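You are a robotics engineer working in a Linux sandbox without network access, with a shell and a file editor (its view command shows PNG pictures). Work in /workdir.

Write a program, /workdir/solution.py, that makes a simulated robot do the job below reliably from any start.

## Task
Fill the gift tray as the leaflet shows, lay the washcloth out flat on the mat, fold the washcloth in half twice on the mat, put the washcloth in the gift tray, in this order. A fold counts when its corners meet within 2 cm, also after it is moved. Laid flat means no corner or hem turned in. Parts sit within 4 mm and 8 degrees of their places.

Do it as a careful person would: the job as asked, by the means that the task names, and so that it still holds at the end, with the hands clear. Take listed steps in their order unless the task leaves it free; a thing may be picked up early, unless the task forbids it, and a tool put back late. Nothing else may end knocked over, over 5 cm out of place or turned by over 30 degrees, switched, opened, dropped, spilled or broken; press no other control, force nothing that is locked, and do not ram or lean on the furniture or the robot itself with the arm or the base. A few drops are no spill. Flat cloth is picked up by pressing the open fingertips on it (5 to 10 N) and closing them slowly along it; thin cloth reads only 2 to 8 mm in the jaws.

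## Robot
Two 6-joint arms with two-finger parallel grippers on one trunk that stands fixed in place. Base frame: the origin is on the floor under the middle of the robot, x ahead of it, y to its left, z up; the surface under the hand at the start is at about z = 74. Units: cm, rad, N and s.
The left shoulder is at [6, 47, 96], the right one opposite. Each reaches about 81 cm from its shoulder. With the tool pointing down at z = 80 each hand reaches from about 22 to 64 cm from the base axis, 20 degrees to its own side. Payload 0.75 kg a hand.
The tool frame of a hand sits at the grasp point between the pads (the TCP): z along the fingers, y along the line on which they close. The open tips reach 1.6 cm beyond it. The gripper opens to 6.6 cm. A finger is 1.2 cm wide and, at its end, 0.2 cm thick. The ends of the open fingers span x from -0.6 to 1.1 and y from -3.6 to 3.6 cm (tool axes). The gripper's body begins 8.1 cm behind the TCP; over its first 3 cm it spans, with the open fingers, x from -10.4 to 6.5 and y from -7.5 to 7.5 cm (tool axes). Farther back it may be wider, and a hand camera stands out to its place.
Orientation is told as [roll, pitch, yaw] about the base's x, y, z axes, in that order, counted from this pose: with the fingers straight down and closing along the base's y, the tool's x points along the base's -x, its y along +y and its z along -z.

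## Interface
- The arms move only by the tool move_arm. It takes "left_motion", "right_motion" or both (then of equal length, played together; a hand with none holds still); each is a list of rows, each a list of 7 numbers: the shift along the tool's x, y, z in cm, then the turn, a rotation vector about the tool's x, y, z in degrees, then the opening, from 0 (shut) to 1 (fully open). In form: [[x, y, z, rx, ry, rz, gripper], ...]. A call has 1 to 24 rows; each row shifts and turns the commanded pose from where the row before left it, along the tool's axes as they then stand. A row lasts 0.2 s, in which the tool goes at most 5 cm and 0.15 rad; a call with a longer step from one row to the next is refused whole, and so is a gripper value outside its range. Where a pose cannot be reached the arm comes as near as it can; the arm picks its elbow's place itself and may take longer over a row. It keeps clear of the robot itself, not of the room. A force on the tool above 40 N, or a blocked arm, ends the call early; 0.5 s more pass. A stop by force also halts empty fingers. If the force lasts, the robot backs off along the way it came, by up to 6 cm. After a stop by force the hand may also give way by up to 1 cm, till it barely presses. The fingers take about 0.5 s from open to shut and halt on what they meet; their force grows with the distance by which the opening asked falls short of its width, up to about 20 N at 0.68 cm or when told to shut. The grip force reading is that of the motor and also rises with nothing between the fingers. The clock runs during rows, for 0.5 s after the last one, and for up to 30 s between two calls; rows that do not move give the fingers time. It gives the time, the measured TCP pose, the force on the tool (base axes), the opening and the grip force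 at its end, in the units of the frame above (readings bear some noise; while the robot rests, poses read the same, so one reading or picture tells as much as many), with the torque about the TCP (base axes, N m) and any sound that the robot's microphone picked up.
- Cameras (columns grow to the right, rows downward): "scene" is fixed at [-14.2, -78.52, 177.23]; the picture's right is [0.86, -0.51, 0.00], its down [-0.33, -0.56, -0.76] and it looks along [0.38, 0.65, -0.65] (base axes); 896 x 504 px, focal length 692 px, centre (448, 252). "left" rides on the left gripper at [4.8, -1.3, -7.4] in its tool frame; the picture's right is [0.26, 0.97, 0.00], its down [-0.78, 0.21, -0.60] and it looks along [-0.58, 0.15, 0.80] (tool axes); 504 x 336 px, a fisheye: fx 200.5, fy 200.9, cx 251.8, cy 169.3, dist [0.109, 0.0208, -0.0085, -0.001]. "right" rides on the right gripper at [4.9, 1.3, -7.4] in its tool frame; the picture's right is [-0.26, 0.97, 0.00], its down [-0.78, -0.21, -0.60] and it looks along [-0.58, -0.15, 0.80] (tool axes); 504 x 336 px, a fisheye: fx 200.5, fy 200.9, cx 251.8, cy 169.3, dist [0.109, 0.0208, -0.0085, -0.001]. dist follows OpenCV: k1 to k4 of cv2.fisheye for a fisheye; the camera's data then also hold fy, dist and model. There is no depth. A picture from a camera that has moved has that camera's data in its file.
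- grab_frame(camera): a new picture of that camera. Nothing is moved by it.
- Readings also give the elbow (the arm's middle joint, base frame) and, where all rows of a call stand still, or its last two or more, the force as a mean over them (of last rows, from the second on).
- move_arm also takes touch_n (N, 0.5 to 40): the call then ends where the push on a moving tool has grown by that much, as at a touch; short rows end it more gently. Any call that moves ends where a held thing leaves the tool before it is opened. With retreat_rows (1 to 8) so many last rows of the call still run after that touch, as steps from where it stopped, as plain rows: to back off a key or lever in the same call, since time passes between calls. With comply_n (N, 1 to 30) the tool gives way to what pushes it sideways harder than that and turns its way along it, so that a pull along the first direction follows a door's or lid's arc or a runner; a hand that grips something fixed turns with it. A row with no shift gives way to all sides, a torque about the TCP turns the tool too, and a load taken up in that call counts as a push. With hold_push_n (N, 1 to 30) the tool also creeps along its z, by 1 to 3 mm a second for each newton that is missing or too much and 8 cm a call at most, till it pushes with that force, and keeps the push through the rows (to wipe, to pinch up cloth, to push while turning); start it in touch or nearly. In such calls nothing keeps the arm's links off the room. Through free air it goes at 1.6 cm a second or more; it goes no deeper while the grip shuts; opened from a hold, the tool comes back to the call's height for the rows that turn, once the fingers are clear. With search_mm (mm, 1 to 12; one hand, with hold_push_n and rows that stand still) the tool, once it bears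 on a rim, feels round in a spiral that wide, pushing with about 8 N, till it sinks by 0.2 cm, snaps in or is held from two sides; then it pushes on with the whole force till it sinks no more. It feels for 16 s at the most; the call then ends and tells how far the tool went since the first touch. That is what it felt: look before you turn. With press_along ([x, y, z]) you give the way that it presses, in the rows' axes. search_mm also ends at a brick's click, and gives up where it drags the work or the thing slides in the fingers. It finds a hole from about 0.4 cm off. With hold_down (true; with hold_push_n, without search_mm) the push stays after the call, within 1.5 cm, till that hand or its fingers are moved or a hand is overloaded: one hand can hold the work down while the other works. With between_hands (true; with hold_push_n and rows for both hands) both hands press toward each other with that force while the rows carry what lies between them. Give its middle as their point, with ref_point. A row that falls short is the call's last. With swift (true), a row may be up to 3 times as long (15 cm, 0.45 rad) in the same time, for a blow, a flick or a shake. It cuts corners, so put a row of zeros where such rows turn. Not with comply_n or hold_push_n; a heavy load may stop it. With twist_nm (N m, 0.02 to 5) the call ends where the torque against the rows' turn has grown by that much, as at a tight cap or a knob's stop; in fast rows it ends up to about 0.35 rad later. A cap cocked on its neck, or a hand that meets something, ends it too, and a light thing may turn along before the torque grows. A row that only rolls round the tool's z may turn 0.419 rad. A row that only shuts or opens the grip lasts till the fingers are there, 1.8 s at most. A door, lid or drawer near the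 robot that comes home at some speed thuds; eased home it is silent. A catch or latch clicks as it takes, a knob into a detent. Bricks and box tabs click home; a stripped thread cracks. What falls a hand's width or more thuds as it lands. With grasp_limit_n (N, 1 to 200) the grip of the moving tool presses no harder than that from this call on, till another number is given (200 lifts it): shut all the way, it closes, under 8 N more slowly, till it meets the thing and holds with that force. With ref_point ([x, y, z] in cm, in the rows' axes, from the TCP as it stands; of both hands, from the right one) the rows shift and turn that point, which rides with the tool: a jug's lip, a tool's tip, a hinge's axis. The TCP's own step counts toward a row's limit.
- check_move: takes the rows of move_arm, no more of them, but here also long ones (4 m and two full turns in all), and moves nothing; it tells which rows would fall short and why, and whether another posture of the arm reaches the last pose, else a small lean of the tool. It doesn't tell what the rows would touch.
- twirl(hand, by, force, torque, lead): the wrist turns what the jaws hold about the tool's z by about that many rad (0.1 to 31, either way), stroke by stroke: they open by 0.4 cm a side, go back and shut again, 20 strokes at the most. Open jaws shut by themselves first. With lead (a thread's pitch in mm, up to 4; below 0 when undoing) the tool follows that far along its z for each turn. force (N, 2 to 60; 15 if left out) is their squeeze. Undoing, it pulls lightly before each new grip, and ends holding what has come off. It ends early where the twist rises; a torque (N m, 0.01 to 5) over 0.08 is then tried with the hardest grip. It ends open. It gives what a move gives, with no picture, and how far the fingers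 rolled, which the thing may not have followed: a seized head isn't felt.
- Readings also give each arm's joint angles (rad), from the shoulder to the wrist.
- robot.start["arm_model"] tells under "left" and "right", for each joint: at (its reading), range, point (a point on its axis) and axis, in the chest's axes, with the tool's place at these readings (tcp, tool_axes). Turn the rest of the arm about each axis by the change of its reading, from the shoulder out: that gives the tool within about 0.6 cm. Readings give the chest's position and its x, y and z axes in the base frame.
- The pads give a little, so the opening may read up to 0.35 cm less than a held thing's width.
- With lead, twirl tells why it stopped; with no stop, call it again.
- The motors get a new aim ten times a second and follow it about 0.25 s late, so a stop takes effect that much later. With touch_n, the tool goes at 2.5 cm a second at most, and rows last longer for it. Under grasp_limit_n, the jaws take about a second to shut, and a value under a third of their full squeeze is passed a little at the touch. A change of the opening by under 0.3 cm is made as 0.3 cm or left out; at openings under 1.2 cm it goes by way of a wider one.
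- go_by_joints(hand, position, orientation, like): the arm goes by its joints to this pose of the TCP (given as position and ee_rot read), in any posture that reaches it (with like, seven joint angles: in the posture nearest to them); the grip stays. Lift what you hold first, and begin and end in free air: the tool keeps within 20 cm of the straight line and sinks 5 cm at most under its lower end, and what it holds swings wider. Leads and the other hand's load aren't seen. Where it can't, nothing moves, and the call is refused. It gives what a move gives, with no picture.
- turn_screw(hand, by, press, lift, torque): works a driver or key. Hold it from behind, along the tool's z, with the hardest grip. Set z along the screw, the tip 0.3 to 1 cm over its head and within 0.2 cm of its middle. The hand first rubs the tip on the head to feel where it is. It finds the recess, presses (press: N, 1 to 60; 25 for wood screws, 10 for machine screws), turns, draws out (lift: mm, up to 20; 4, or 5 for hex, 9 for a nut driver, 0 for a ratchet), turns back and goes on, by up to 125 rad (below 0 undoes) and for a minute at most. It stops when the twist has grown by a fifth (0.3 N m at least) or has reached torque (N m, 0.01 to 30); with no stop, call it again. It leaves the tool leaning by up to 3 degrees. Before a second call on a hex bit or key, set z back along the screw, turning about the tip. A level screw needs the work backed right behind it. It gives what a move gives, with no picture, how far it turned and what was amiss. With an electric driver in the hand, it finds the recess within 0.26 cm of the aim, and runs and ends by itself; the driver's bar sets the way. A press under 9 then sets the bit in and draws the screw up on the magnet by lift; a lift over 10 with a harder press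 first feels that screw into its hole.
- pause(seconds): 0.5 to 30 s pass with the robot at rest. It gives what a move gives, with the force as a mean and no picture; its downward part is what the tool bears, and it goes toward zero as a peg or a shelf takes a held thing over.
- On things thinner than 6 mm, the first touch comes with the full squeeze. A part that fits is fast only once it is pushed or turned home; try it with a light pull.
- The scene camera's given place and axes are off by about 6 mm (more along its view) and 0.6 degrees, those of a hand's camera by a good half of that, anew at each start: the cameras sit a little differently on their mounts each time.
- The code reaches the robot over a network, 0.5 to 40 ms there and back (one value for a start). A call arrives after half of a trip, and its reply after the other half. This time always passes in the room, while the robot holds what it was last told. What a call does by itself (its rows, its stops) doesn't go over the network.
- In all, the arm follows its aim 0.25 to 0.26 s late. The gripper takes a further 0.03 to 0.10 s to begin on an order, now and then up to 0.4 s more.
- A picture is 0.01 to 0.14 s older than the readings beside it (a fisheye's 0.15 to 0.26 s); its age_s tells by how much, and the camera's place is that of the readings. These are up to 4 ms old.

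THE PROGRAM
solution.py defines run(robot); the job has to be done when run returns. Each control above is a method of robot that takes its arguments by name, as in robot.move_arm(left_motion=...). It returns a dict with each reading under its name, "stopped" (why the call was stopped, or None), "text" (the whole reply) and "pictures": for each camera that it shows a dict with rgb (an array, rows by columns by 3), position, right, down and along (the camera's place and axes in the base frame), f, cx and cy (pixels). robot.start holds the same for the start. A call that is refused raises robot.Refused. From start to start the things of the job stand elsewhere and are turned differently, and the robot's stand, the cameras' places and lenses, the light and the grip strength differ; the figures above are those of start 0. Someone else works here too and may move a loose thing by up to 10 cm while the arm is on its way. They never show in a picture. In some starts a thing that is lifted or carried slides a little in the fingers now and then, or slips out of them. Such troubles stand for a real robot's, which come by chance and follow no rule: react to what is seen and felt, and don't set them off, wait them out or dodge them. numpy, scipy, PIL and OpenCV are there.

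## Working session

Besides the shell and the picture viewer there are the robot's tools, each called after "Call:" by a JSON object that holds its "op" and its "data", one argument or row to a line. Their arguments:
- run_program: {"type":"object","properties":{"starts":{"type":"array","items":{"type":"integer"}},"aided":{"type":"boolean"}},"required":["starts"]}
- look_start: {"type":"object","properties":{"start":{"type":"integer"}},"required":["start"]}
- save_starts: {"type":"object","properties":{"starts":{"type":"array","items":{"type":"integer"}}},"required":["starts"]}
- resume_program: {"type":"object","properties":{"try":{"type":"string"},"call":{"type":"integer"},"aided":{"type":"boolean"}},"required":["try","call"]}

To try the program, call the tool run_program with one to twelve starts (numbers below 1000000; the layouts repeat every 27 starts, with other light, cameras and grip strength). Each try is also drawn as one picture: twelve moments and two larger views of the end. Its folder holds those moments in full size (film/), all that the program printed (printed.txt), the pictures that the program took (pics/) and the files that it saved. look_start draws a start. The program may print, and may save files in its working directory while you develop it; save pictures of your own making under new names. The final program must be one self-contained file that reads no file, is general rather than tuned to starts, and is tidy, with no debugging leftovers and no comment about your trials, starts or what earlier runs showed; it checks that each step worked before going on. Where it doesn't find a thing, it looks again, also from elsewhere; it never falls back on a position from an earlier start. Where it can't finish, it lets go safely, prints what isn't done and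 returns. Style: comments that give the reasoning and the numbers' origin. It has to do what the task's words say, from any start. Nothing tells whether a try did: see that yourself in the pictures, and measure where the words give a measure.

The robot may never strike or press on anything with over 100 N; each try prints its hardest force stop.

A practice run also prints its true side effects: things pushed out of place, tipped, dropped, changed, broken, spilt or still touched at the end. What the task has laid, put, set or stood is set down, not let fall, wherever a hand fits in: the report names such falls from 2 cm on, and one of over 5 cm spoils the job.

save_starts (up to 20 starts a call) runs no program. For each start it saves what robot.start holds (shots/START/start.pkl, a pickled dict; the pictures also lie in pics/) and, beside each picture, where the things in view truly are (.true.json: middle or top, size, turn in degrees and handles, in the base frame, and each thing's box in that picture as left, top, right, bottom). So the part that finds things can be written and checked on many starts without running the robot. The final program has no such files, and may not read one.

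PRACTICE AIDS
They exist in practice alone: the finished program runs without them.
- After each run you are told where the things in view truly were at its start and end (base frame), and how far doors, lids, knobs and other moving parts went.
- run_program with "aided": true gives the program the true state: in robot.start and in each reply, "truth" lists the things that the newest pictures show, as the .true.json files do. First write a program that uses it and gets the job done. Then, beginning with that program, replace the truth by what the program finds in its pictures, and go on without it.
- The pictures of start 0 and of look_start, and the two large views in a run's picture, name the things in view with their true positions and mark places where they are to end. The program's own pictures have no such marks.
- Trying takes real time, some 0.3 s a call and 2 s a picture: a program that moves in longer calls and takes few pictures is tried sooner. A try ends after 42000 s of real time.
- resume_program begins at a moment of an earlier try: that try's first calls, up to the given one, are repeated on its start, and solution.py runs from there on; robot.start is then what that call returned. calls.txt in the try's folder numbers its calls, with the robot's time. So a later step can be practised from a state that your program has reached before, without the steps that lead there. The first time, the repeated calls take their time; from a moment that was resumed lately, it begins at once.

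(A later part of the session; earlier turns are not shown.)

```bash
cd /workdir; ls; wc -l src/*.py dev/*.py
```

```text
dev
pics
runs
shots
solution.py
src
start0
   441 src/a_core.py
   338 src/b_view.py
    97 src/c_shapes.py
   184 src/d_things.py
   493 src/e_bench.py
   310 src/f_tray.py
   101 src/g_outline.py
   320 src/h_spread.py
   140 src/i_fold.py
    50 dev/cal1.py
    17 dev/cal2.py
    23 dev/cal3.py
    33 dev/col.py
    41 dev/e2.py
    32 dev/e3.py
   100 dev/e4.py
   115 dev/e5.py
    32 dev/e6.py
     8 dev/e7.py
    74 dev/e8.py
   147 dev/e9.py
    48 dev/explib.py
    33 dev/fing.py
    69 dev/geo.py
    18 dev/jt.py
    30 dev/lay.py
    16 dev/lay2.py
    41 dev/log.py
    33 dev/meas.py
    30 dev/mock.py
    10 dev/mont.py
    14 dev/mv.py
    13 dev/ov.py
    57 dev/rd.py
    10 dev/s.py
    13 dev/sheet.py
    10 dev/show.py
    19 dev/sw.py
    31 dev/t_ask.py
    14 dev/t_balm.py
    10 dev/t_cal.py
     6 dev/t_call.py
    16 dev/t_f2.py
    12 dev/t_find.py
     8 dev/t_flat.py
    16 dev/t_mat.py
    17 dev/t_mock5.py
    52 dev/t_mock7.py
    42 dev/t_mock8.py
    51 dev/t_mock9.py
    14 dev/t_out.py
    12 dev/t_pk.py
    25 dev/t_plan.py
    24 dev/t_refit.py
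    14 dev/t_stock.py
     8 dev/truth.py
     9 dev/tt.py
    42 dev/xc.py
  3983 total
```

```bash
cd /workdir; cat src/h_spread.py
```

```text
# ---------------------------------------------------------------------------
# Laying the cloth out flat
# ---------------------------------------------------------------------------

CLOTH_LAYER = 0.25   # one layer, as the jaws read it
HOVER = 11.0         # from this height the camera sees 4 cm round the fingertips' aim
PRESS = 0.8          # the arm gives by 1 cm to 8 N, so an aim this deep presses with 6 N
PINCH = 4.0          # the opening before a pinch; it takes up about half as much cloth


def tips_of(M):
    return apply(M, TIPS)


def level(v):
    return np.asarray(v) * (1, 1, 0)


class Pinch:
    """A way to pinch a tip: the hand's yaw and pose, and how far inside the tip it aims."""

    def __init__(self, tip, yaw, inset, tool, cost):
        self.tip, self.yaw, self.inset, self.tool, self.cost = tip, yaw, inset, tool, cost


class Spreader(Packer):
    """Cloth that hangs from two points has true corners lowest, and they come to lie
    free when it is laid down trailing. Hung from two neighbouring corners it is a flat
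    sheet. So it is laid again and again, from the two tips that look most like these."""

    def cloth_centre(self):
        """Where the flat cloth is to lie: wholly on the mat, and else between the arms
        and 42 cm ahead, so that its near corners are clear of the robot's plate."""
        x, y = self.mat[:2, 3]
        return np.array([np.clip(42, x - 2.8, x + 2.4), np.clip(0, y - 3, y + 3), MAT_TOP])

    def clear_of_things(self, M, opening):
        return not self.clashes(M, hand_solids(opening, 0.8), self.obstacles())

    def hands_meet(self, tools):
        """Whether the hands come within 2 cm, along the line between them, if one or both go to new poses."""
        left, right = (tools.get(arm, arm.tool) for arm in self.arms)
        across = unit(level((left - right)[:3, 3]))
        return (apply(left, HAND_CORNERS) @ across).min() - (apply(right, HAND_CORNERS) @ across).max() < 2

    def go(self, paths, speed=25.0, **options):
        if not self.move_both(paths, speed, **options):
            raise Lost("a hand was stopped on its way")

    # ---- looking

    def see_cloth(self):
        """Pictures of the cloth's last place, from more sides till all its outline is seen."""
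        centre, views = np.r_[self.cloth_at[:2], MAT_TOP], []
        arms = [arm for arm in self.arms if arm.side * centre[1] > -22]
        for arm in self.arms:
            self.rise(arm)
            if arm not in arms:
                self.make_way(arm, pose(centre))
        for turn, ahead in ((90, 0), (0, -10), (0, 9)):
            poses = {arm: arm.viewing(centre + (ahead, 8 * arm.side * (len(arms) - 1), 0), 38, -arm.side * turn, 15, 7)
                     for arm in arms}
            poses = {arm: M for arm, M in poses.items() if M is not None}
            if poses:
                self.go({arm: [M] for arm, M in poses.items()}, openings={arm: FULL_OPEN for arm in poses})
                views += [self.look(arm) for arm in poses]
                outline = Outline(views, ((14, centre[1] - 32), (72, centre[1] + 32)))
                if len(views) > 1 and outline.real.all():
                    break
        return outline if views else None

    def find_cloth(self):
        """The cloth's outline. If it isn't where it was left, the whole table is searched."""
        for turn in (0, 60, None):
            outline = self.see_cloth()
            # Even heaped or folded twice it covers some 200 square cm.
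            if outline and outline.area > 100 and outline.real.mean() > 0.8:
                self.cloth_at = outline.middle
                return outline
            if turn is not None:
                self.cloth_at = Outline(self.survey(turn), self.area()).middle
        raise Trouble("the washcloth was not found")

    def on_mat(self, corners):
        return np.abs(apply(inv(self.mat), corners)[:, :2]).max() < MAT_HALF

    def lies_flat(self, outline):
        """A corner that is turned in strays from the square, and a hem shortens two sides."""
        corners, stray = outline.box()
        sides = norm(corners - np.roll(corners, 1, axis=0))
        say("flat?", sides, round(stray, 2), round(outline.area), corners[:, :2].ravel())
        return outline.real.mean() > 0.9 and stray < 0.9 and np.abs(sides - CLOTH_SIDE).max() < 1.2

    # ---- pinching

    def pinch_pose(self, arm, point, yaw, opening=PINCH):
        """The most upright pose with the fingertips on a point, or None. Both have to
        touch, so the hand may lean only about the line along which they close."""
        for tilt in sorted(range(-42, 43, 6), key=abs):
            M = Grip(point + UP * 0.6 * abs(np.sin(np.radians(tilt))), yaw + 90, 0, opening, tilt).tool
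            if arm.can(raised(M, -PRESS), self.above(arm, M)) and self.clear_of_things(M, opening):
                return M
        return None

    @staticmethod
    def above(arm, M):
        return arm.leaning(backed(M, HOVER))

    def inside_tip(self, tip, inset):
        point = tip.point - inset * tip.outward
        return np.r_[point[:2], self.floor(point) + CLOTH_LAYER]

    def pinches(self, arm, tip):
        """The ways in which a hand can pinch a tip, best first. Closing along the tip's
        direction, one finger stays outside and the other draws the tip up between them.
        Closing across it, both have to stand on the cloth. After a miss they aim farther in."""
        found = []
        for turn in range(-180, 180, 30):
            across = abs(np.sin(np.radians(turn)))
            yaw, inset = bearing(tip.outward) + 90 + turn, 0.5 + 1.6 * across ** 2 + min(self.misses, 2)
            M = self.pinch_pose(arm, self.inside_tip(tip, inset), yaw)
            if M is not None:
                yaw = arm.azimuth(tip.point) + wrap(yaw - arm.azimuth(tip.point))
                found.append(Pinch(tip, yaw, inset, M, 0.5 * across ** 2 + lean_of(M) / 120))
        return sorted(found, key=lambda pinch: pinch.cost)

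    def press_and_close(self, targets, depth=PRESS):
        """Presses open fingertips on the cloth and shuts them; returns where they came down."""
        self.go({arm: [backed(M, 1.6)] for arm, M in targets.items()}, 15)
        self.go({arm: [backed(M, 0.9)] for arm, M in targets.items()}, 5)
        self.go({arm: [raised(M, -depth)] for arm, M in targets.items()}, 4, free=False)
        places = {arm: tips_of(arm.tool) for arm in targets}
        forces = [arm.force.copy() for arm in targets]
        self.grip(list(targets), 0)
        say("pinch", *[f"{arm.name} off {places[arm] - tips_of(M)} F {f} w {arm.width} lean {lean_of(M):.0f}" for (arm, M), f in zip(targets.items(), forces)])
        return places

    def take_tip(self, arm, pinch):
        """From above a tip: sees where it now is, and pinches it."""
        before = pinch.tip
        outline = Outline([self.look(arm)], (before.point[:2] - 11, before.point[:2] + 11))
        # The other hand's pinch draws the cloth along by up to 4 cm. A mere hem is the last choice.
        found = [(norm(tip.point - before.point) + extra, tip) for extra, tips in ((0, outline.tips()), (3.5, outline.hems(0.6)))
                 for tip in tips if tip.outward @ before.outward > 0.5]
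        distance, tip = min(found, key=lambda pair: pair[0], default=(np.inf, None))
        if distance > 5.5:
            raise Lost("the cloth's tip is no longer where it was")
        say("tip moved", (tip.point - before.point)[:2], np.round(tip.angles))
        M = self.pinch_pose(arm, self.inside_tip(tip, pinch.inset), pinch.yaw)
        if M is None:
            options = [option for option in self.pinches(arm, tip) if not self.hands_meet({arm: option.tool})]
            if not options:
                raise Lost("the cloth's tip is out of reach")
            M, pinch.yaw = options[0].tool, options[0].yaw
            self.go({arm: [self.above(arm, M)]})
        self.press_and_close({arm: M})
        if arm.width < CLOTH_LAYER / 2:
            self.misses += 1
            raise Lost(f"the {arm.name} hand missed the cloth")
        return tips_of(M)

    # ---- carrying

    @staticmethod
    def carrying(arm, point, yaw):
        return arm.reaching(point, yaw, 0, TIPS)

    def lay_paths(self, holds, end, way, length, drag):
        """Paths that lay down cloth which hangs so long, with the hands ending round a point.
        `holds` gives each hand's offset and yaw. The hands advance by `drag` more than they sink,
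        most of it while the lowest hem lands, so that it is swept back and not turned under."""
        steps = ((-length - drag, length + 2.5), (2.5 - length - drag / 3, length - 2.5), (-3, 3.2), (0, 1.0))
        return {arm: [self.carrying(arm, end + offset + along * way + height * UP, yaw) for along, height in steps]
                for arm, (offset, yaw) in holds.items()}

    def feasible(self, paths):
        return all(arm.can(*path) and all(self.clear_of_things(M, 3.0) for M in path[-2:]) for arm, path in paths.items())

    def release(self, arms, way=np.zeros(3)):
        """Opens the jaws and draws them off the way that the pinched part should fall."""
        self.grip(arms, 3.0)
        self.move_both({arm: [arm.leaning(shifted(arm.tool, way + height * UP), TIPS) for height in (2.5, 11)]
                        for arm in arms}, 12)

    def put_down(self):
        """After a mishap, lowers whatever cloth the hands hold before they let go."""
        arms = [arm for arm in self.arms if arm.opening == 0]
        holding = [arm for arm in arms if arm.width > CLOTH_LAYER / 2 and tips_of(arm.tool)[2] > MAT_TOP + 4]
        paths = {}
        for arm in holding:
            x, y = np.clip(tips_of(arm.tool)[:2], self.mat[:2, 3] - (8, 14), self.mat[:2, 3] + 14)
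            paths[arm] = [self.carrying(arm, (x, y, MAT_TOP + 3), -arm.side * 45)]
        if paths:
            self.move_both(paths, 12)
        if arms:
            self.release(arms)

    # ---- laying it out with one hand

    def lane(self, arm):
        """Paths for trailing the cloth from one corner, 40 cm long, across free ground
        where both hands can reach it and as near to its place on the mat as that allows."""
        points, choices = self.obstacles()[::5, :2], []
        goal = self.cloth_centre()
        for x, y, turn in itertools.product((38, 41), np.arange(-12, 13, 3), (15, 30, 45)):
            way = heading(-arm.side * (90 + turn))
            end = np.array([x, y, MAT_TOP]) + 19 * way
            # The cloth is narrow at the hand, and 12 cm to either side farther back.
            room = min(cdist([(end - back * way)[:2]], points).min() - width for back, width in ((0, 4), (15, 11), (27, 12), (39, 5)))
            choices.append((abs(y - goal[1] / 2) + turn / 10 + 3 * max(0.0, -room) + max(0.0, 31 - end[0]), len(choices), end, way))
        for _, _, end, way in sorted(choices):
            paths = self.lay_paths({arm: (0, -arm.side * 45)}, end, way, 37.5, 2)
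            if self.feasible(paths):
                return paths, end, way
        raise Trouble("there is no room to lay the washcloth down")

    def lay_from_one(self, arm, pinch):
        paths, end, way = self.lane(arm)
        self.make_way(self.other(arm), pose((0, -arm.side * 30, 0)))
        self.go({arm: [self.above(arm, pinch.tool)]}, openings={arm: PINCH})
        point = self.take_tip(arm, pinch)
        # Straight up at first, so that the cloth is not dragged over its neighbours.
        self.go({arm: [self.carrying(arm, point + UP * height, pinch.yaw) for height in (3, 24)]}, 15)
        self.cloth_at, self.held = end - 19 * way, [end]
        self.go(paths, 16)
        self.release([arm], way)

    # ---- laying it out with both hands

    def pair_score(self, outline, first, second):
        """How much two tips look like neighbouring corners that have not just been tried."""
        distance = norm(first.point - second.point)
        crooked = min(sum(outline.bulge(a.index, b.index)) for a, b in ((first, second), (second, first)))
        hem = np.exp(-((distance - 29) / 3) ** 2 - (crooked / 3.5) ** 2)
        tried = sum(any(norm(tip.point - point) < 6 for point in self.held) for tip in (first, second))
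        return (first.squareness + second.squareness + hem - 0.08 * max(0.0, 25 - distance, distance - 31)
                - (0, 0.15, 1.5)[tried])

    def best_pair(self, outline, options):
        """Pinches for both hands, or None. The tips are to end side by side, and a hand that
        turns against that swing would leave a twist in the cloth."""
        best, chosen = 0.0, None
        pairs = [(self.pair_score(outline, left, right), left, right) for left, right in itertools.permutations(outline.tips(), 2)
                 if 19 < norm(left.point - right.point) < 38 and (left.point - right.point)[1] > -6]
        for score, left, right in sorted(pairs, key=lambda pair: -pair[0]):
            swing = wrap(90 - bearing(left.point - right.point))
            if score <= best:
                break
            for pinches in itertools.product(options(self.left, left), options(self.right, right)):
                twists = sum(abs(pinch.yaw + swing + 90 * arm.side) > 90 for arm, pinch in zip(self.arms, pinches))
                value = score - sum(pinch.cost for pinch in pinches) / 2 - 0.25 * twists - abs(swing) / 400
                if value > best and not self.hands_meet({arm: pinch.tool for arm, pinch in zip(self.arms, pinches)}):
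                    best, chosen = value, pinches
        say("pair", round(best, 2), *[f"{p.tip.point[:2]} sq {p.tip.squareness:.2f} cost {p.cost:.2f}" for p in chosen or ()])
        return chosen

    def abreast(self, middle, span, swing=0.0, yaws=None):
        """Both hands side by side round a point, their line turned by so many degrees."""
        return {arm: [self.carrying(arm, middle + arm.side * span / 2 * heading(90 + swing),
                                    yaws[arm] if yaws else -45 * arm.side)] for arm in self.arms}

    def span(self):
        return norm(tips_of(self.left.tool) - tips_of(self.right.tool))

    def stretch(self, middle, span):
        """Draws the hands apart till they fall short by 0.8 cm, which takes 3 N."""
        while span < 33 and self.span() > span - 0.8:
            span = max(span + 2.0, 23.0)
            self.go(self.abreast(middle, span), 8, free=False)
            say("stretch", round(span, 1), round(self.span(), 2), self.left.force, self.right.force, self.left.width, self.right.width)
        return self.span() - 0.2

    def lay_from_two(self, pinches):
        pinches, points = dict(zip(self.arms, pinches)), {}
        self.go({arm: [self.above(arm, pinch.tool)] for arm, pinch in pinches.items()}, openings={arm: PINCH for arm in pinches})
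        self.held = [pinch.tip.point for pinch in pinches.values()]
        # The tip that is harder to reach comes first, before it is drawn farther away.
        for arm, pinch in sorted(pinches.items(), key=lambda item: -lean_of(item[1].tool)):
            points[arm] = self.take_tip(arm, pinch)
            # A little slack lets the other pinch draw the cloth its way.
            slack = 1.2 * unit(pinches[self.other(arm)].tip.point - points[arm])
            self.go({arm: [self.carrying(arm, points[arm] + slack + 3 * UP, pinch.yaw)]}, 10)
        line = level(points[self.left] - points[self.right])
        centre, span, swing = self.cloth_centre(), norm(line) - 1.2, wrap(bearing(line) - 90)
        start, top = sum(points.values()) / 2, centre + (-18, 0, 34)
        halfway = self.abreast((start + top) / 2 + 4 * UP, span, swing / 2,
                               {arm: (pinch.yaw - 45 * arm.side) / 2 for arm, pinch in pinches.items()})
        self.go({arm: halfway[arm] + path for arm, path in self.abreast(top, min(span, 33)).items()}, 16)
        span = self.stretch(top, min(span, 33))
        way = np.array([1.0, 0.0, 0.0])
        holds = {arm: (arm.side * span / 2 * heading(90), -45 * arm.side) for arm in self.arms}
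        # The pinches have taken up 2.4 cm of the cloth.
        length = CLOTH_SIDE - 2.4
        end = centre + (length - CLOTH_SIDE / 2) * way
        self.cloth_at, self.held = centre, [end + offset + 2 * way for offset, _ in holds.values()]
        self.go(self.lay_paths(holds, end, way, length, 5), 14, free=False)
        self.release(self.arms, way)

    def lay_again(self, outline, afresh):
        """Lays the cloth down anew: from two tips if there are two, or else from one.
        `afresh` asks for one that is no corner, since cloth that hangs from there opens."""
        known = {}

        def options(arm, tip):
            if (arm, tip.index) not in known:
                known[arm, tip.index] = self.pinches(arm, tip)
            return known[arm, tip.index]

        pair = None if afresh else self.best_pair(outline, options)
        if pair:
            return self.lay_from_two(pair)
        tips = outline.tips() + outline.hems(8)
        for tip in sorted(tips, key=lambda tip: self.chance.uniform(0, 0.3 + self.misses) + tip.squareness * (1 if afresh else -1)):
            for arm in sorted(self.arms, key=lambda arm: -arm.side * tip.point[1]):
                if options(arm, tip):
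                    say("one hand", arm.name, tip.point[:2], round(tip.squareness, 2))
                    return self.lay_from_one(arm, options(arm, tip)[0])
        raise Trouble("the washcloth lies out of reach")
```

```bash
cd /workdir; cat src/i_fold.py; cat dev/e9.py
```

```text
# ---------------------------------------------------------------------------
# Folding the cloth and putting it into the tray
# ---------------------------------------------------------------------------

AHEAD = np.array([1.0, 0.0, 0.0])


def middles_of(corners):
    return (corners + np.roll(corners, 1, axis=0)) / 2


class Folder(Spreader):
    """A fold is made by pinching the cloth on the fold's line and lifting it, so that
    both halves hang down equally long, and laying it down trailing."""

    def __init__(self, robot):
        super().__init__(robot)
        self.cloth_at, self.held, self.misses = None, [], 0
        self.chance = np.random.default_rng(0)

    def easiest_pinch(self, arm, point, closing, opening=PINCH):
        """Of the two yaws that close along a direction, the one with the more upright pose."""
        azimuth = arm.azimuth(point)
        yaws = sorted((azimuth + wrap(bearing(closing) + turn - azimuth) for turn in (90, -90)), key=lambda yaw: abs(yaw - azimuth))
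        found = [(self.pinch_pose(arm, point, yaw, opening), yaw) for yaw in yaws]
        return min(((M, yaw) for M, yaw in found if M is not None), key=lambda pair: lean_of(pair[0]), default=None)

    def still_there(self, view, corners):
        """Whether a picture shows the cloth's edges within 0.8 cm of a figure's sides."""
        x, y, z, dx, dy, _ = polyline(corners, 1.0).T
        points, outward = np.c_[x, y, z], 0.8 * np.c_[dy, -dx, 0 * z]
        shown = (view.at(view.clear, points + outward) > 0.99) & (view.at(view.clear, points - outward) > 0.99)
        right = view.at(view.mask("cloth"), points - outward) - view.at(view.mask("cloth"), points + outward) > 0.5
        say("still there", shown.sum(), right[shown].mean() if shown.any() else None)
        return shown.any() and right[shown].mean() > 0.6

    def pinch_on(self, targets, corners, opening=PINCH, depth=PRESS):
        self.go({arm: [self.above(arm, M)] for arm, M in targets.items()}, openings={arm: opening for arm in targets})
        if not self.still_there(self.look(next(iter(targets))), corners):
            raise Lost("the washcloth is no longer where it was")
        return self.press_and_close(targets, depth)

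    def side_pinches(self, corners):
        """Poses and yaws for pinching both side hems in their middles, or None. The half that
        comes to lie on top has the shorter way, so they are 0.4 cm nearer to it."""
        middles, plan = middles_of(corners), {}
        for arm in self.arms:
            k = np.argmax(arm.side * middles[:, 1])
            inward = unit(middles[k - 2] - middles[k])
            point = np.r_[(middles[k] + 1.5 * inward - 0.4 * AHEAD)[:2], MAT_TOP + CLOTH_LAYER]
            plan[arm] = self.easiest_pinch(arm, point, np.cross(inward, UP))
        return plan if all(plan.values()) else None

    def take_sides(self, corners):
        """Pinches both side hems; returns the middle, span, swing and yaws of the hold."""
        plan = self.side_pinches(corners)
        self.pinch_on({arm: M for arm, (M, _) in plan.items()}, corners)
        if min(arm.width for arm in self.arms) < CLOTH_LAYER:
            raise Lost("a hand missed the washcloth")
        left, right = (tips_of(M) for M, _ in plan.values())
        return (left + right) / 2, norm(left - right), wrap(bearing(left - right) - 90), {arm: yaw for arm, (_, yaw) in plan.items()}

    def slide(self, corners):
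        """Slides the flat cloth to its place; it is stiff enough to be pushed."""
        middle, span, swing, yaws = self.take_sides(corners)
        self.cloth_at, self.held = self.cloth_centre(), []
        start = self.abreast(middle + 0.7 * UP, span, swing, yaws)
        end = self.abreast(self.cloth_at + 0.9 * UP, span, 0, {arm: yaw - swing for arm, yaw in yaws.items()})
        self.go({arm: start[arm] + end[arm] for arm in self.arms}, 5, free=False)
        self.release(self.arms)

    def spread(self):
        """Returns the corners of the cloth, once it lies flat on the mat."""
        best, stalled, slides = 0.0, 0, 0
        for _ in range(30):
            outline = self.find_cloth()
            corners = outline.box()[0]
            flat = self.lies_flat(outline) and self.side_pinches(corners)
            if flat and self.on_mat(corners):
                return corners
            best, stalled = (outline.area, 0) if outline.area > best + 30 else (best, stalled + 1)
            try:
                slides = slides + 1 if flat and slides < 2 else 0
                if slides:
                    self.slide(corners)
                else:
                    self.lay_again(outline, stalled > 3 and best < 780)
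                    self.misses = 0
                    if stalled > 3:
                        best, stalled = 0.0, 0
            except Lost as reason:
                say("LOST", reason)
                self.put_down()
        raise Trouble("the washcloth could not be laid out flat")

    def fold_once(self, corners):
        middle, span, swing, yaws = self.take_sides(corners)
        length = CLOTH_SIDE / 2 - PINCH / 2
        lifts = [self.abreast(middle + height * UP, span, swing, yaws) for height in (3, length + 3)]
        self.go({arm: lifts[0][arm] + lifts[1][arm] for arm in self.arms}, 12, free=False)
        say("lifted", self.left.width, self.right.width)
        # The strip ends as near as the mat allows, where one hand reaches its middle from above.
        end = np.array([max(43.5, self.mat[0, 3] - 3), *self.cloth_centre()[1:]])
        holds = {arm: (arm.side * span / 2 * heading(90), yaws[arm] - swing) for arm in self.arms}
        self.cloth_at = end - 6 * AHEAD
        self.go(self.lay_paths(holds, end, AHEAD, length, 7), 12, free=False)
        self.release(self.arms, AHEAD)

    def fold_again(self, corners, opening=5.0, depth=1.0, drag=14, aside=0.0):
        middles = middles_of(corners)
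        k = np.argmin(middles[:, 1])
        along = unit(middles[k] - middles[k - 2])
        point = np.r_[(corners.mean(0) + aside * AHEAD)[:2], MAT_TOP + 2 * CLOTH_LAYER]
        length, way, points, choices = CLOTH_SIDE / 2 - opening / 2, heading(-90), self.obstacles(), []
        for arm in self.arms:
            plan = self.easiest_pinch(arm, point, along, opening)
            for beside in range(-15, 4, 2) if plan else ():
                end = np.array([point[0], self.mat[1, 3] + beside, MAT_TOP + 0.4])
                paths = self.lay_paths({arm: (0, plan[1] + wrap(-90 - bearing(along)))}, end, way, length, drag)
                # The right hand is to take it from there, and it must not sweep over anything.
                swept = inside(points - end, [box_solid((-9, -3, -9), (9, length + drag + 2, 20))]).any()
                if self.feasible(paths) and self.easiest_pinch(self.right, end, way, FULL_OPEN) and not swept:
                    leans = [lean_of(M) for M in [plan[0]] + paths[arm]]
                    choices.append((np.dot(leans, (2, 0.2, 0.2, 1, 1)) + abs(beside + 8) / 4, len(choices), arm, plan, paths, end))
        if not choices:
            raise Lost("the middle of the folded washcloth is out of reach")
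        _, _, arm, (M, yaw), paths, end = min(choices)
        self.make_way(self.other(arm), pose((0, -arm.side * 30, 0)))
        self.pinch_on({arm: M}, corners, opening, depth)
        if arm.width < 2.5 * CLOTH_LAYER:
            raise Lost("the pinch did not take both layers")
        self.go({arm: [self.carrying(arm, point + height * UP, yaw) for height in (3, length + 3)]}, 12)
        self.cloth_at = end - 6 * way
        self.lay(paths)
        self.release([arm], way)

    def lay(self, paths):
        self.go(paths, 12)
# ---- fold 2 and carry experiments ----
RIGID = {0, 3}
LIMIT = 740
# inset, opening, depth, tilt
PLAN = {1: ('mid', [(3, 5, 1.2, 0), (2, 4, 1.2, 0)], (5, 1.0, 14, 0)), 5: ('mid', [(0.3, 4.0, 0.4, 36), (0.8, 4.4, 0.4, 34)], (5, 1.0, 14, -2)),
        7: ('mid', [(0.2, 4.6, 0.5, 25), (0.2, 5.6, 0.5, 22)], (6.4, 1.0, 14, 0)), 8: ('corner', [(3.0, 5, 1.2, 0), (3.5, 6.4, 1.2, 0)], (5, 1.0, 14, 2)),
        12: ('mid', [(0, 5, 0.7, 14), (2.5, 6.4, 1.4, 0)], (4, 1.0, 14, 0)), 9: ('corner', [(0.8, 5, 0.5, 24), (1.0, 4.2, 0.4, 34)], (5, 1.0, 10, 0)),
        22: ('mid', [(2.5, 5, 1.2, 0), (0.3, 5, 0.5, 28)], (6.4, 1.6, 14, 0)), 0: ('mid', [(3, 5, 1.2, 0)], (5, 1.0, 14, 0)), 3: ('mid', [(2.5, 5, 1.2, 0)], (5, 1.0, 14, 0))}
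class TimeUp(Exception): pass
def cloth_truth():
    w = LOG.truth['washcloth']; return apply(G, w['own_corners']), w['lies_open']
def report(tag, **k):
    C, o = cloth_truth(); say('TRUTH', tag, o, C.round(1).tolist()); LOG.note('state', name=tag, C=C, **k); return C
def gaps(C): return np.sort(cdist(C[:, :2], C[:, :2])[np.triu_indices(4, 1)]).round(2)
_see = Spreader.see_cloth
def see_cloth(self):
    if LOG.time > LIMIT: raise TimeUp()
    n = LOG.n; o = _see(self); LOG.note('outline', first=n, points=o.points, real=o.real, truth=cloth_truth()); report('seen'); return o
Spreader.see_cloth = see_cloth
_pc = Spreader.press_and_close
def press_and_close(self, targets, depth=PRESS):
    r = _pc(self, targets, depth); report('pinched', tips={a.name: tips_of(a.tool) for a in targets}, w=[a.width for a in targets]); return r
Spreader.press_and_close = press_and_close
_rel = Spreader.release
def release(self, arms, way=np.zeros(3)):
    report('before release', tips={a.name: tips_of(a.tool) for a in arms}, w=[a.width for a in arms]); _rel(self, arms, way); report('released')
Spreader.release = release
def lay(self, paths):
    (arm, path), = paths.items()
    for k, part in enumerate((path[:-3], path[-3:-2], path[-2:])):
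        self.go({arm: part}, 12)
        if k < 2: report('lay%d' % k, tip=tips_of(arm.tool), R=arm.tool[:3, :3])
        if k == 0 and self.other(arm).tool[2, 3] > 90: LOG.grab_frame(camera='scene')
Folder.lay = lay
def above_view(p, arm, point, distance, yaws):
    for yaw in yaws:
        for tilt in (0, 10, 20):
            M = arm.hand(point, yaw, tilt); M[:3, 3] = point + UP * distance - M[:3, :3] @ arm.mount()[:3, 3]
            if arm.can(M) and p.clear_of_things(M, 6.6): p.make_way(p.other(arm), M); p.go({arm: [M]}, openings={arm: FULL_OPEN}); return [p.look(arm)]
    return []
def packet(p, tag, side_views=False, floor=MAT_TOP, **k):
    arm = p.right; c = np.r_[p.cloth_at[:2], floor + 1.0]
    views = above_view(p, arm, c + (-2, 0, 0), 27, (0, 20, 45)) + above_view(p, arm, c + (0, -2, 0), 27, (90, 70, 45))
    o = Outline(views, (c[:2] - 16, c[:2] + 16), floor + 1.1); corners, stray = o.box()
    C = report(tag, corners=corners, stray=stray, points=o.points, **k); say(tag.upper(), 'gaps', gaps(C), 'sides', norm(corners - np.roll(corners, 1, 0)), 'stray', round(stray, 2), 'real', round(o.real.mean(), 2))
    j = np.argmin(norm(corners - C.mean(0))); out = bearing(corners[j] - corners[j - 2])
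    if side_views:
        above_view(p, arm, corners[j], 14, sorted((out + 180, out + 90, out - 90, out), key=lambda y: abs(wrap(y - 30))))
        for turn in (180, 90, -90):
            for a in (p.right, p.left):
                M = a.hand(corners[j], out + turn, 45, out + turn); M[:3, 3] = corners[j] - M[:3, :3] @ ((0, 0, 16) + a.mount()[:3, 3])
                if a.can(M, raised(M, 5)) and p.clear_of_things(M, 6.6) and abs(a.solve(M)[5]) < 2:
                    p.make_way(p.other(a), M); p.go({a: [raised(M, 5), M]}, openings={a: FULL_OPEN}); p.look(a); p.go({a: [raised(M, 5)]}); break
    p.cloth_at = corners.mean(0)
    return corners, j, C
def spine_pose(p, arm, edge, outward, var, floor):
    inset, opening, depth, tilt = var; point = np.r_[(edge - inset * outward)[:2], floor + (0.1 if tilt else 1.0)]
    if not tilt: return p.easiest_pinch(arm, point, outward, opening)
    az = arm.azimuth(point)
    for yaw in sorted((az + wrap(bearing(outward) + t - az) for t in (90, -90)), key=lambda y: abs(y - az)):
        side = -np.sign(arm.hand(point, yaw, tilt, bearing(-outward))[2, 1])
        M = arm.hand(point, yaw, tilt, bearing(-outward), TIPS + (0, side * opening / 2, 0))
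        if arm.can(raised(M, -depth), p.above(arm, M)) and p.clear_of_things(M, opening): return M, yaw
def carry(p, corners, edge, outward, var, length, ends, flip, floor=MAT_TOP, drag=9, clear=0):
    arm = p.right; plan = spine_pose(p, arm, edge, outward, var, floor); choices = []
    if plan is None: raise Lost('no spine pose')
    for end, way in ends:
        for turn in (0, 180):
            paths = p.lay_paths({arm: (0, plan[1] + bearing(way) - bearing(outward) + turn)}, end, way, length, drag)
            if clear: paths[arm].insert(0, arm.leaning(raised(paths[arm][0], clear), TIPS))
            if p.feasible(paths):
                rolls = [arm.solve(M)[5] for M in paths[arm]]
                choices.append((sum(map(lean_of, paths[arm][-2:])) / 20 + np.abs(rolls).max() + 2 * np.ptp(rolls) + 5 * (flip is not None and (turn > 0) != flip), len(choices), paths, way, end, turn))
    if not choices: raise Lost('no lay')
    _, _, paths, way, end, turn = min(choices)
    p.make_way(p.left, pose(edge))
    p.go({arm: [p.above(arm, plan[0])]}, openings={arm: var[1]}); p.press_and_close({arm: plan[0]}, var[2]); w = arm.width
    if arm.width < 0.8: raise Lost('thin pinch')
    point = tips_of(plan[0])
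    p.go({arm: [p.carrying(arm, point - back * outward + height * UP, plan[1]) for back, height in ((0, 2), (4, 9), (9, length + 3 + clear))]}, 12)
    p.cloth_at = end - (length / 2 - 1) * way
    p.lay(paths); p.release([arm], way)
    return way, turn, w
def unfold(p, corners, j):
    out = unit(corners[j] - corners[j - 2]); tip = Tip(0, corners[j], out, (90, 90))
    p.inside_tip = lambda tip, inset: Spreader.inside_tip(p, tip, inset + 0.7) + 1.2 * UP
    try:
        for arm in (p.right, p.left):
            options = p.pinches(arm, tip)
            if options: say('UNFOLD'); p.lay_from_one(arm, options[0]); break
    finally: del p.inside_tip
def cloth_main(p, lay):
    kind, variants, fold = PLAN[lay]; count = 0
    while True:
        corners = p.spread(); report('FLAT')
        try:
            p.fold_once(corners)
            o = p.find_cloth(); corners, stray = o.box(); C = report('fold1', corners=corners, stray=stray); say('FOLD1 gaps', gaps(C)[:2], 'sides', norm(corners - np.roll(corners, 1, 0)), 'stray', stray)
            if gaps(C)[1] > 4: continue
            for more in (0, 0.6, 1.0):
                try:
                    say('TEST fold2', fold, more); p.fold_again(corners, fold[0], fold[1] + more, fold[2], fold[3]); break
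                except Lost as e:
                    say('LOST', e); p.put_down(); corners, stray = p.find_cloth().box()
            else: continue
            corners, j, C = packet(p, 'fold2', True, var=fold); way = heading(-90); floor = MAT_TOP; fails = 0
            for n in range(7):
                if gaps(C)[-1] > 4.5 or fails > 2: break
                if LOG.time > LIMIT + 40: return
                var = variants[count % len(variants)]; count += 1
                if kind == 'mid':
                    m = middles_of(corners); k = np.argmax(m @ way); edge, outward, length = m[k], unit(m[k] - m[k - 2]), 13.4
                else:
                    edge, outward, length = corners[j - 2], unit(corners[j - 2] - corners[j]), 19.0
                order = np.argsort(C[:, 2]); d = -(C[order[2:]] - C[order[:2]]).mean(0) @ outward
                say('TEST carry', var, 'top longer', round(d, 2))
                try:
                    if lay in RIGID and n < 3:
                        place = p.things[TRAY].pose @ pose(CLOTH_PLACE)
                        ends = [(place[:3, 3] + 6.5 * w + 0.7 * UP, w) for w in (place[:3, 0], -place[:3, 0])]
                        way, turn, w = carry(p, corners, edge, outward, var, length, ends, None, floor, 5, 8); floor = place[2, 3]
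                    else:
                        ways = [heading(-90)] if kind == 'mid' else [heading(-45), heading(-135)]
                        ends = [(np.array([x, y, MAT_TOP + 0.7]) + (length / 2 - 1) * w, w) for w in ways for x in (max(38, p.mat[0, 3] - 9),) for y in p.mat[1, 3] + np.array([-9, -6, -3, 0, 3, 6])]
                        ends = [(e, w) for e, w in ends if all(spine_pose(p, p.right, e + s * w, w, v, MAT_TOP) for v in variants for s in (0, 3))]
                        ends = [(e, w) for e, w in ends if e[1] < min(e[1] for e, _ in ends) + 4]
                        way, turn, w = carry(p, corners, edge, outward, var, length, ends, bool(d < -0.2), floor, 9 if kind == 'mid' else 6, 8 * (floor > MAT_TOP)); floor = MAT_TOP
                    corners, j, C = packet(p, 'carry', n in (0, 3), floor, var=var, turn=turn, w=w, way=way, outward=outward); fails = 0
                except Lost as e:
                    say('LOST', e); w = p.right.width; p.put_down(); fails += 1
                    corners, j, C = packet(p, 'miss', False, floor, var=var, w=w, outward=outward)
            unfold(p, corners, j)
        except Lost as e:
            say('LOST', e); p.put_down()
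def main(robot):
    global G, LIMIT
    p = Folder(robot); p.mat, views = calibrate(p); lay = layout()
    LOG.note('cal', mat=p.mat, errors={a.name: a.errors for a in p.arms}, mounts={a.name: a.mounts for a in p.arms})
    G = p.mat @ inv(upright(*LOG.truth['mat']['top'], 0))
    p.take_stock(views); audit(p, 'stock')
    if lay in RIGID:
        p.fill_tray(); audit(p, 'end'); LIMIT += 0.45 * LOG.time
    else: p.persist(p.things[TRAY], p.clear_mat)
    p.cloth_at = p.cloth_points.mean(0); p.cloth_points = np.zeros((0, 3))
    try: cloth_main(p, lay)
    except TimeUp: pass
run = logged(main)
```

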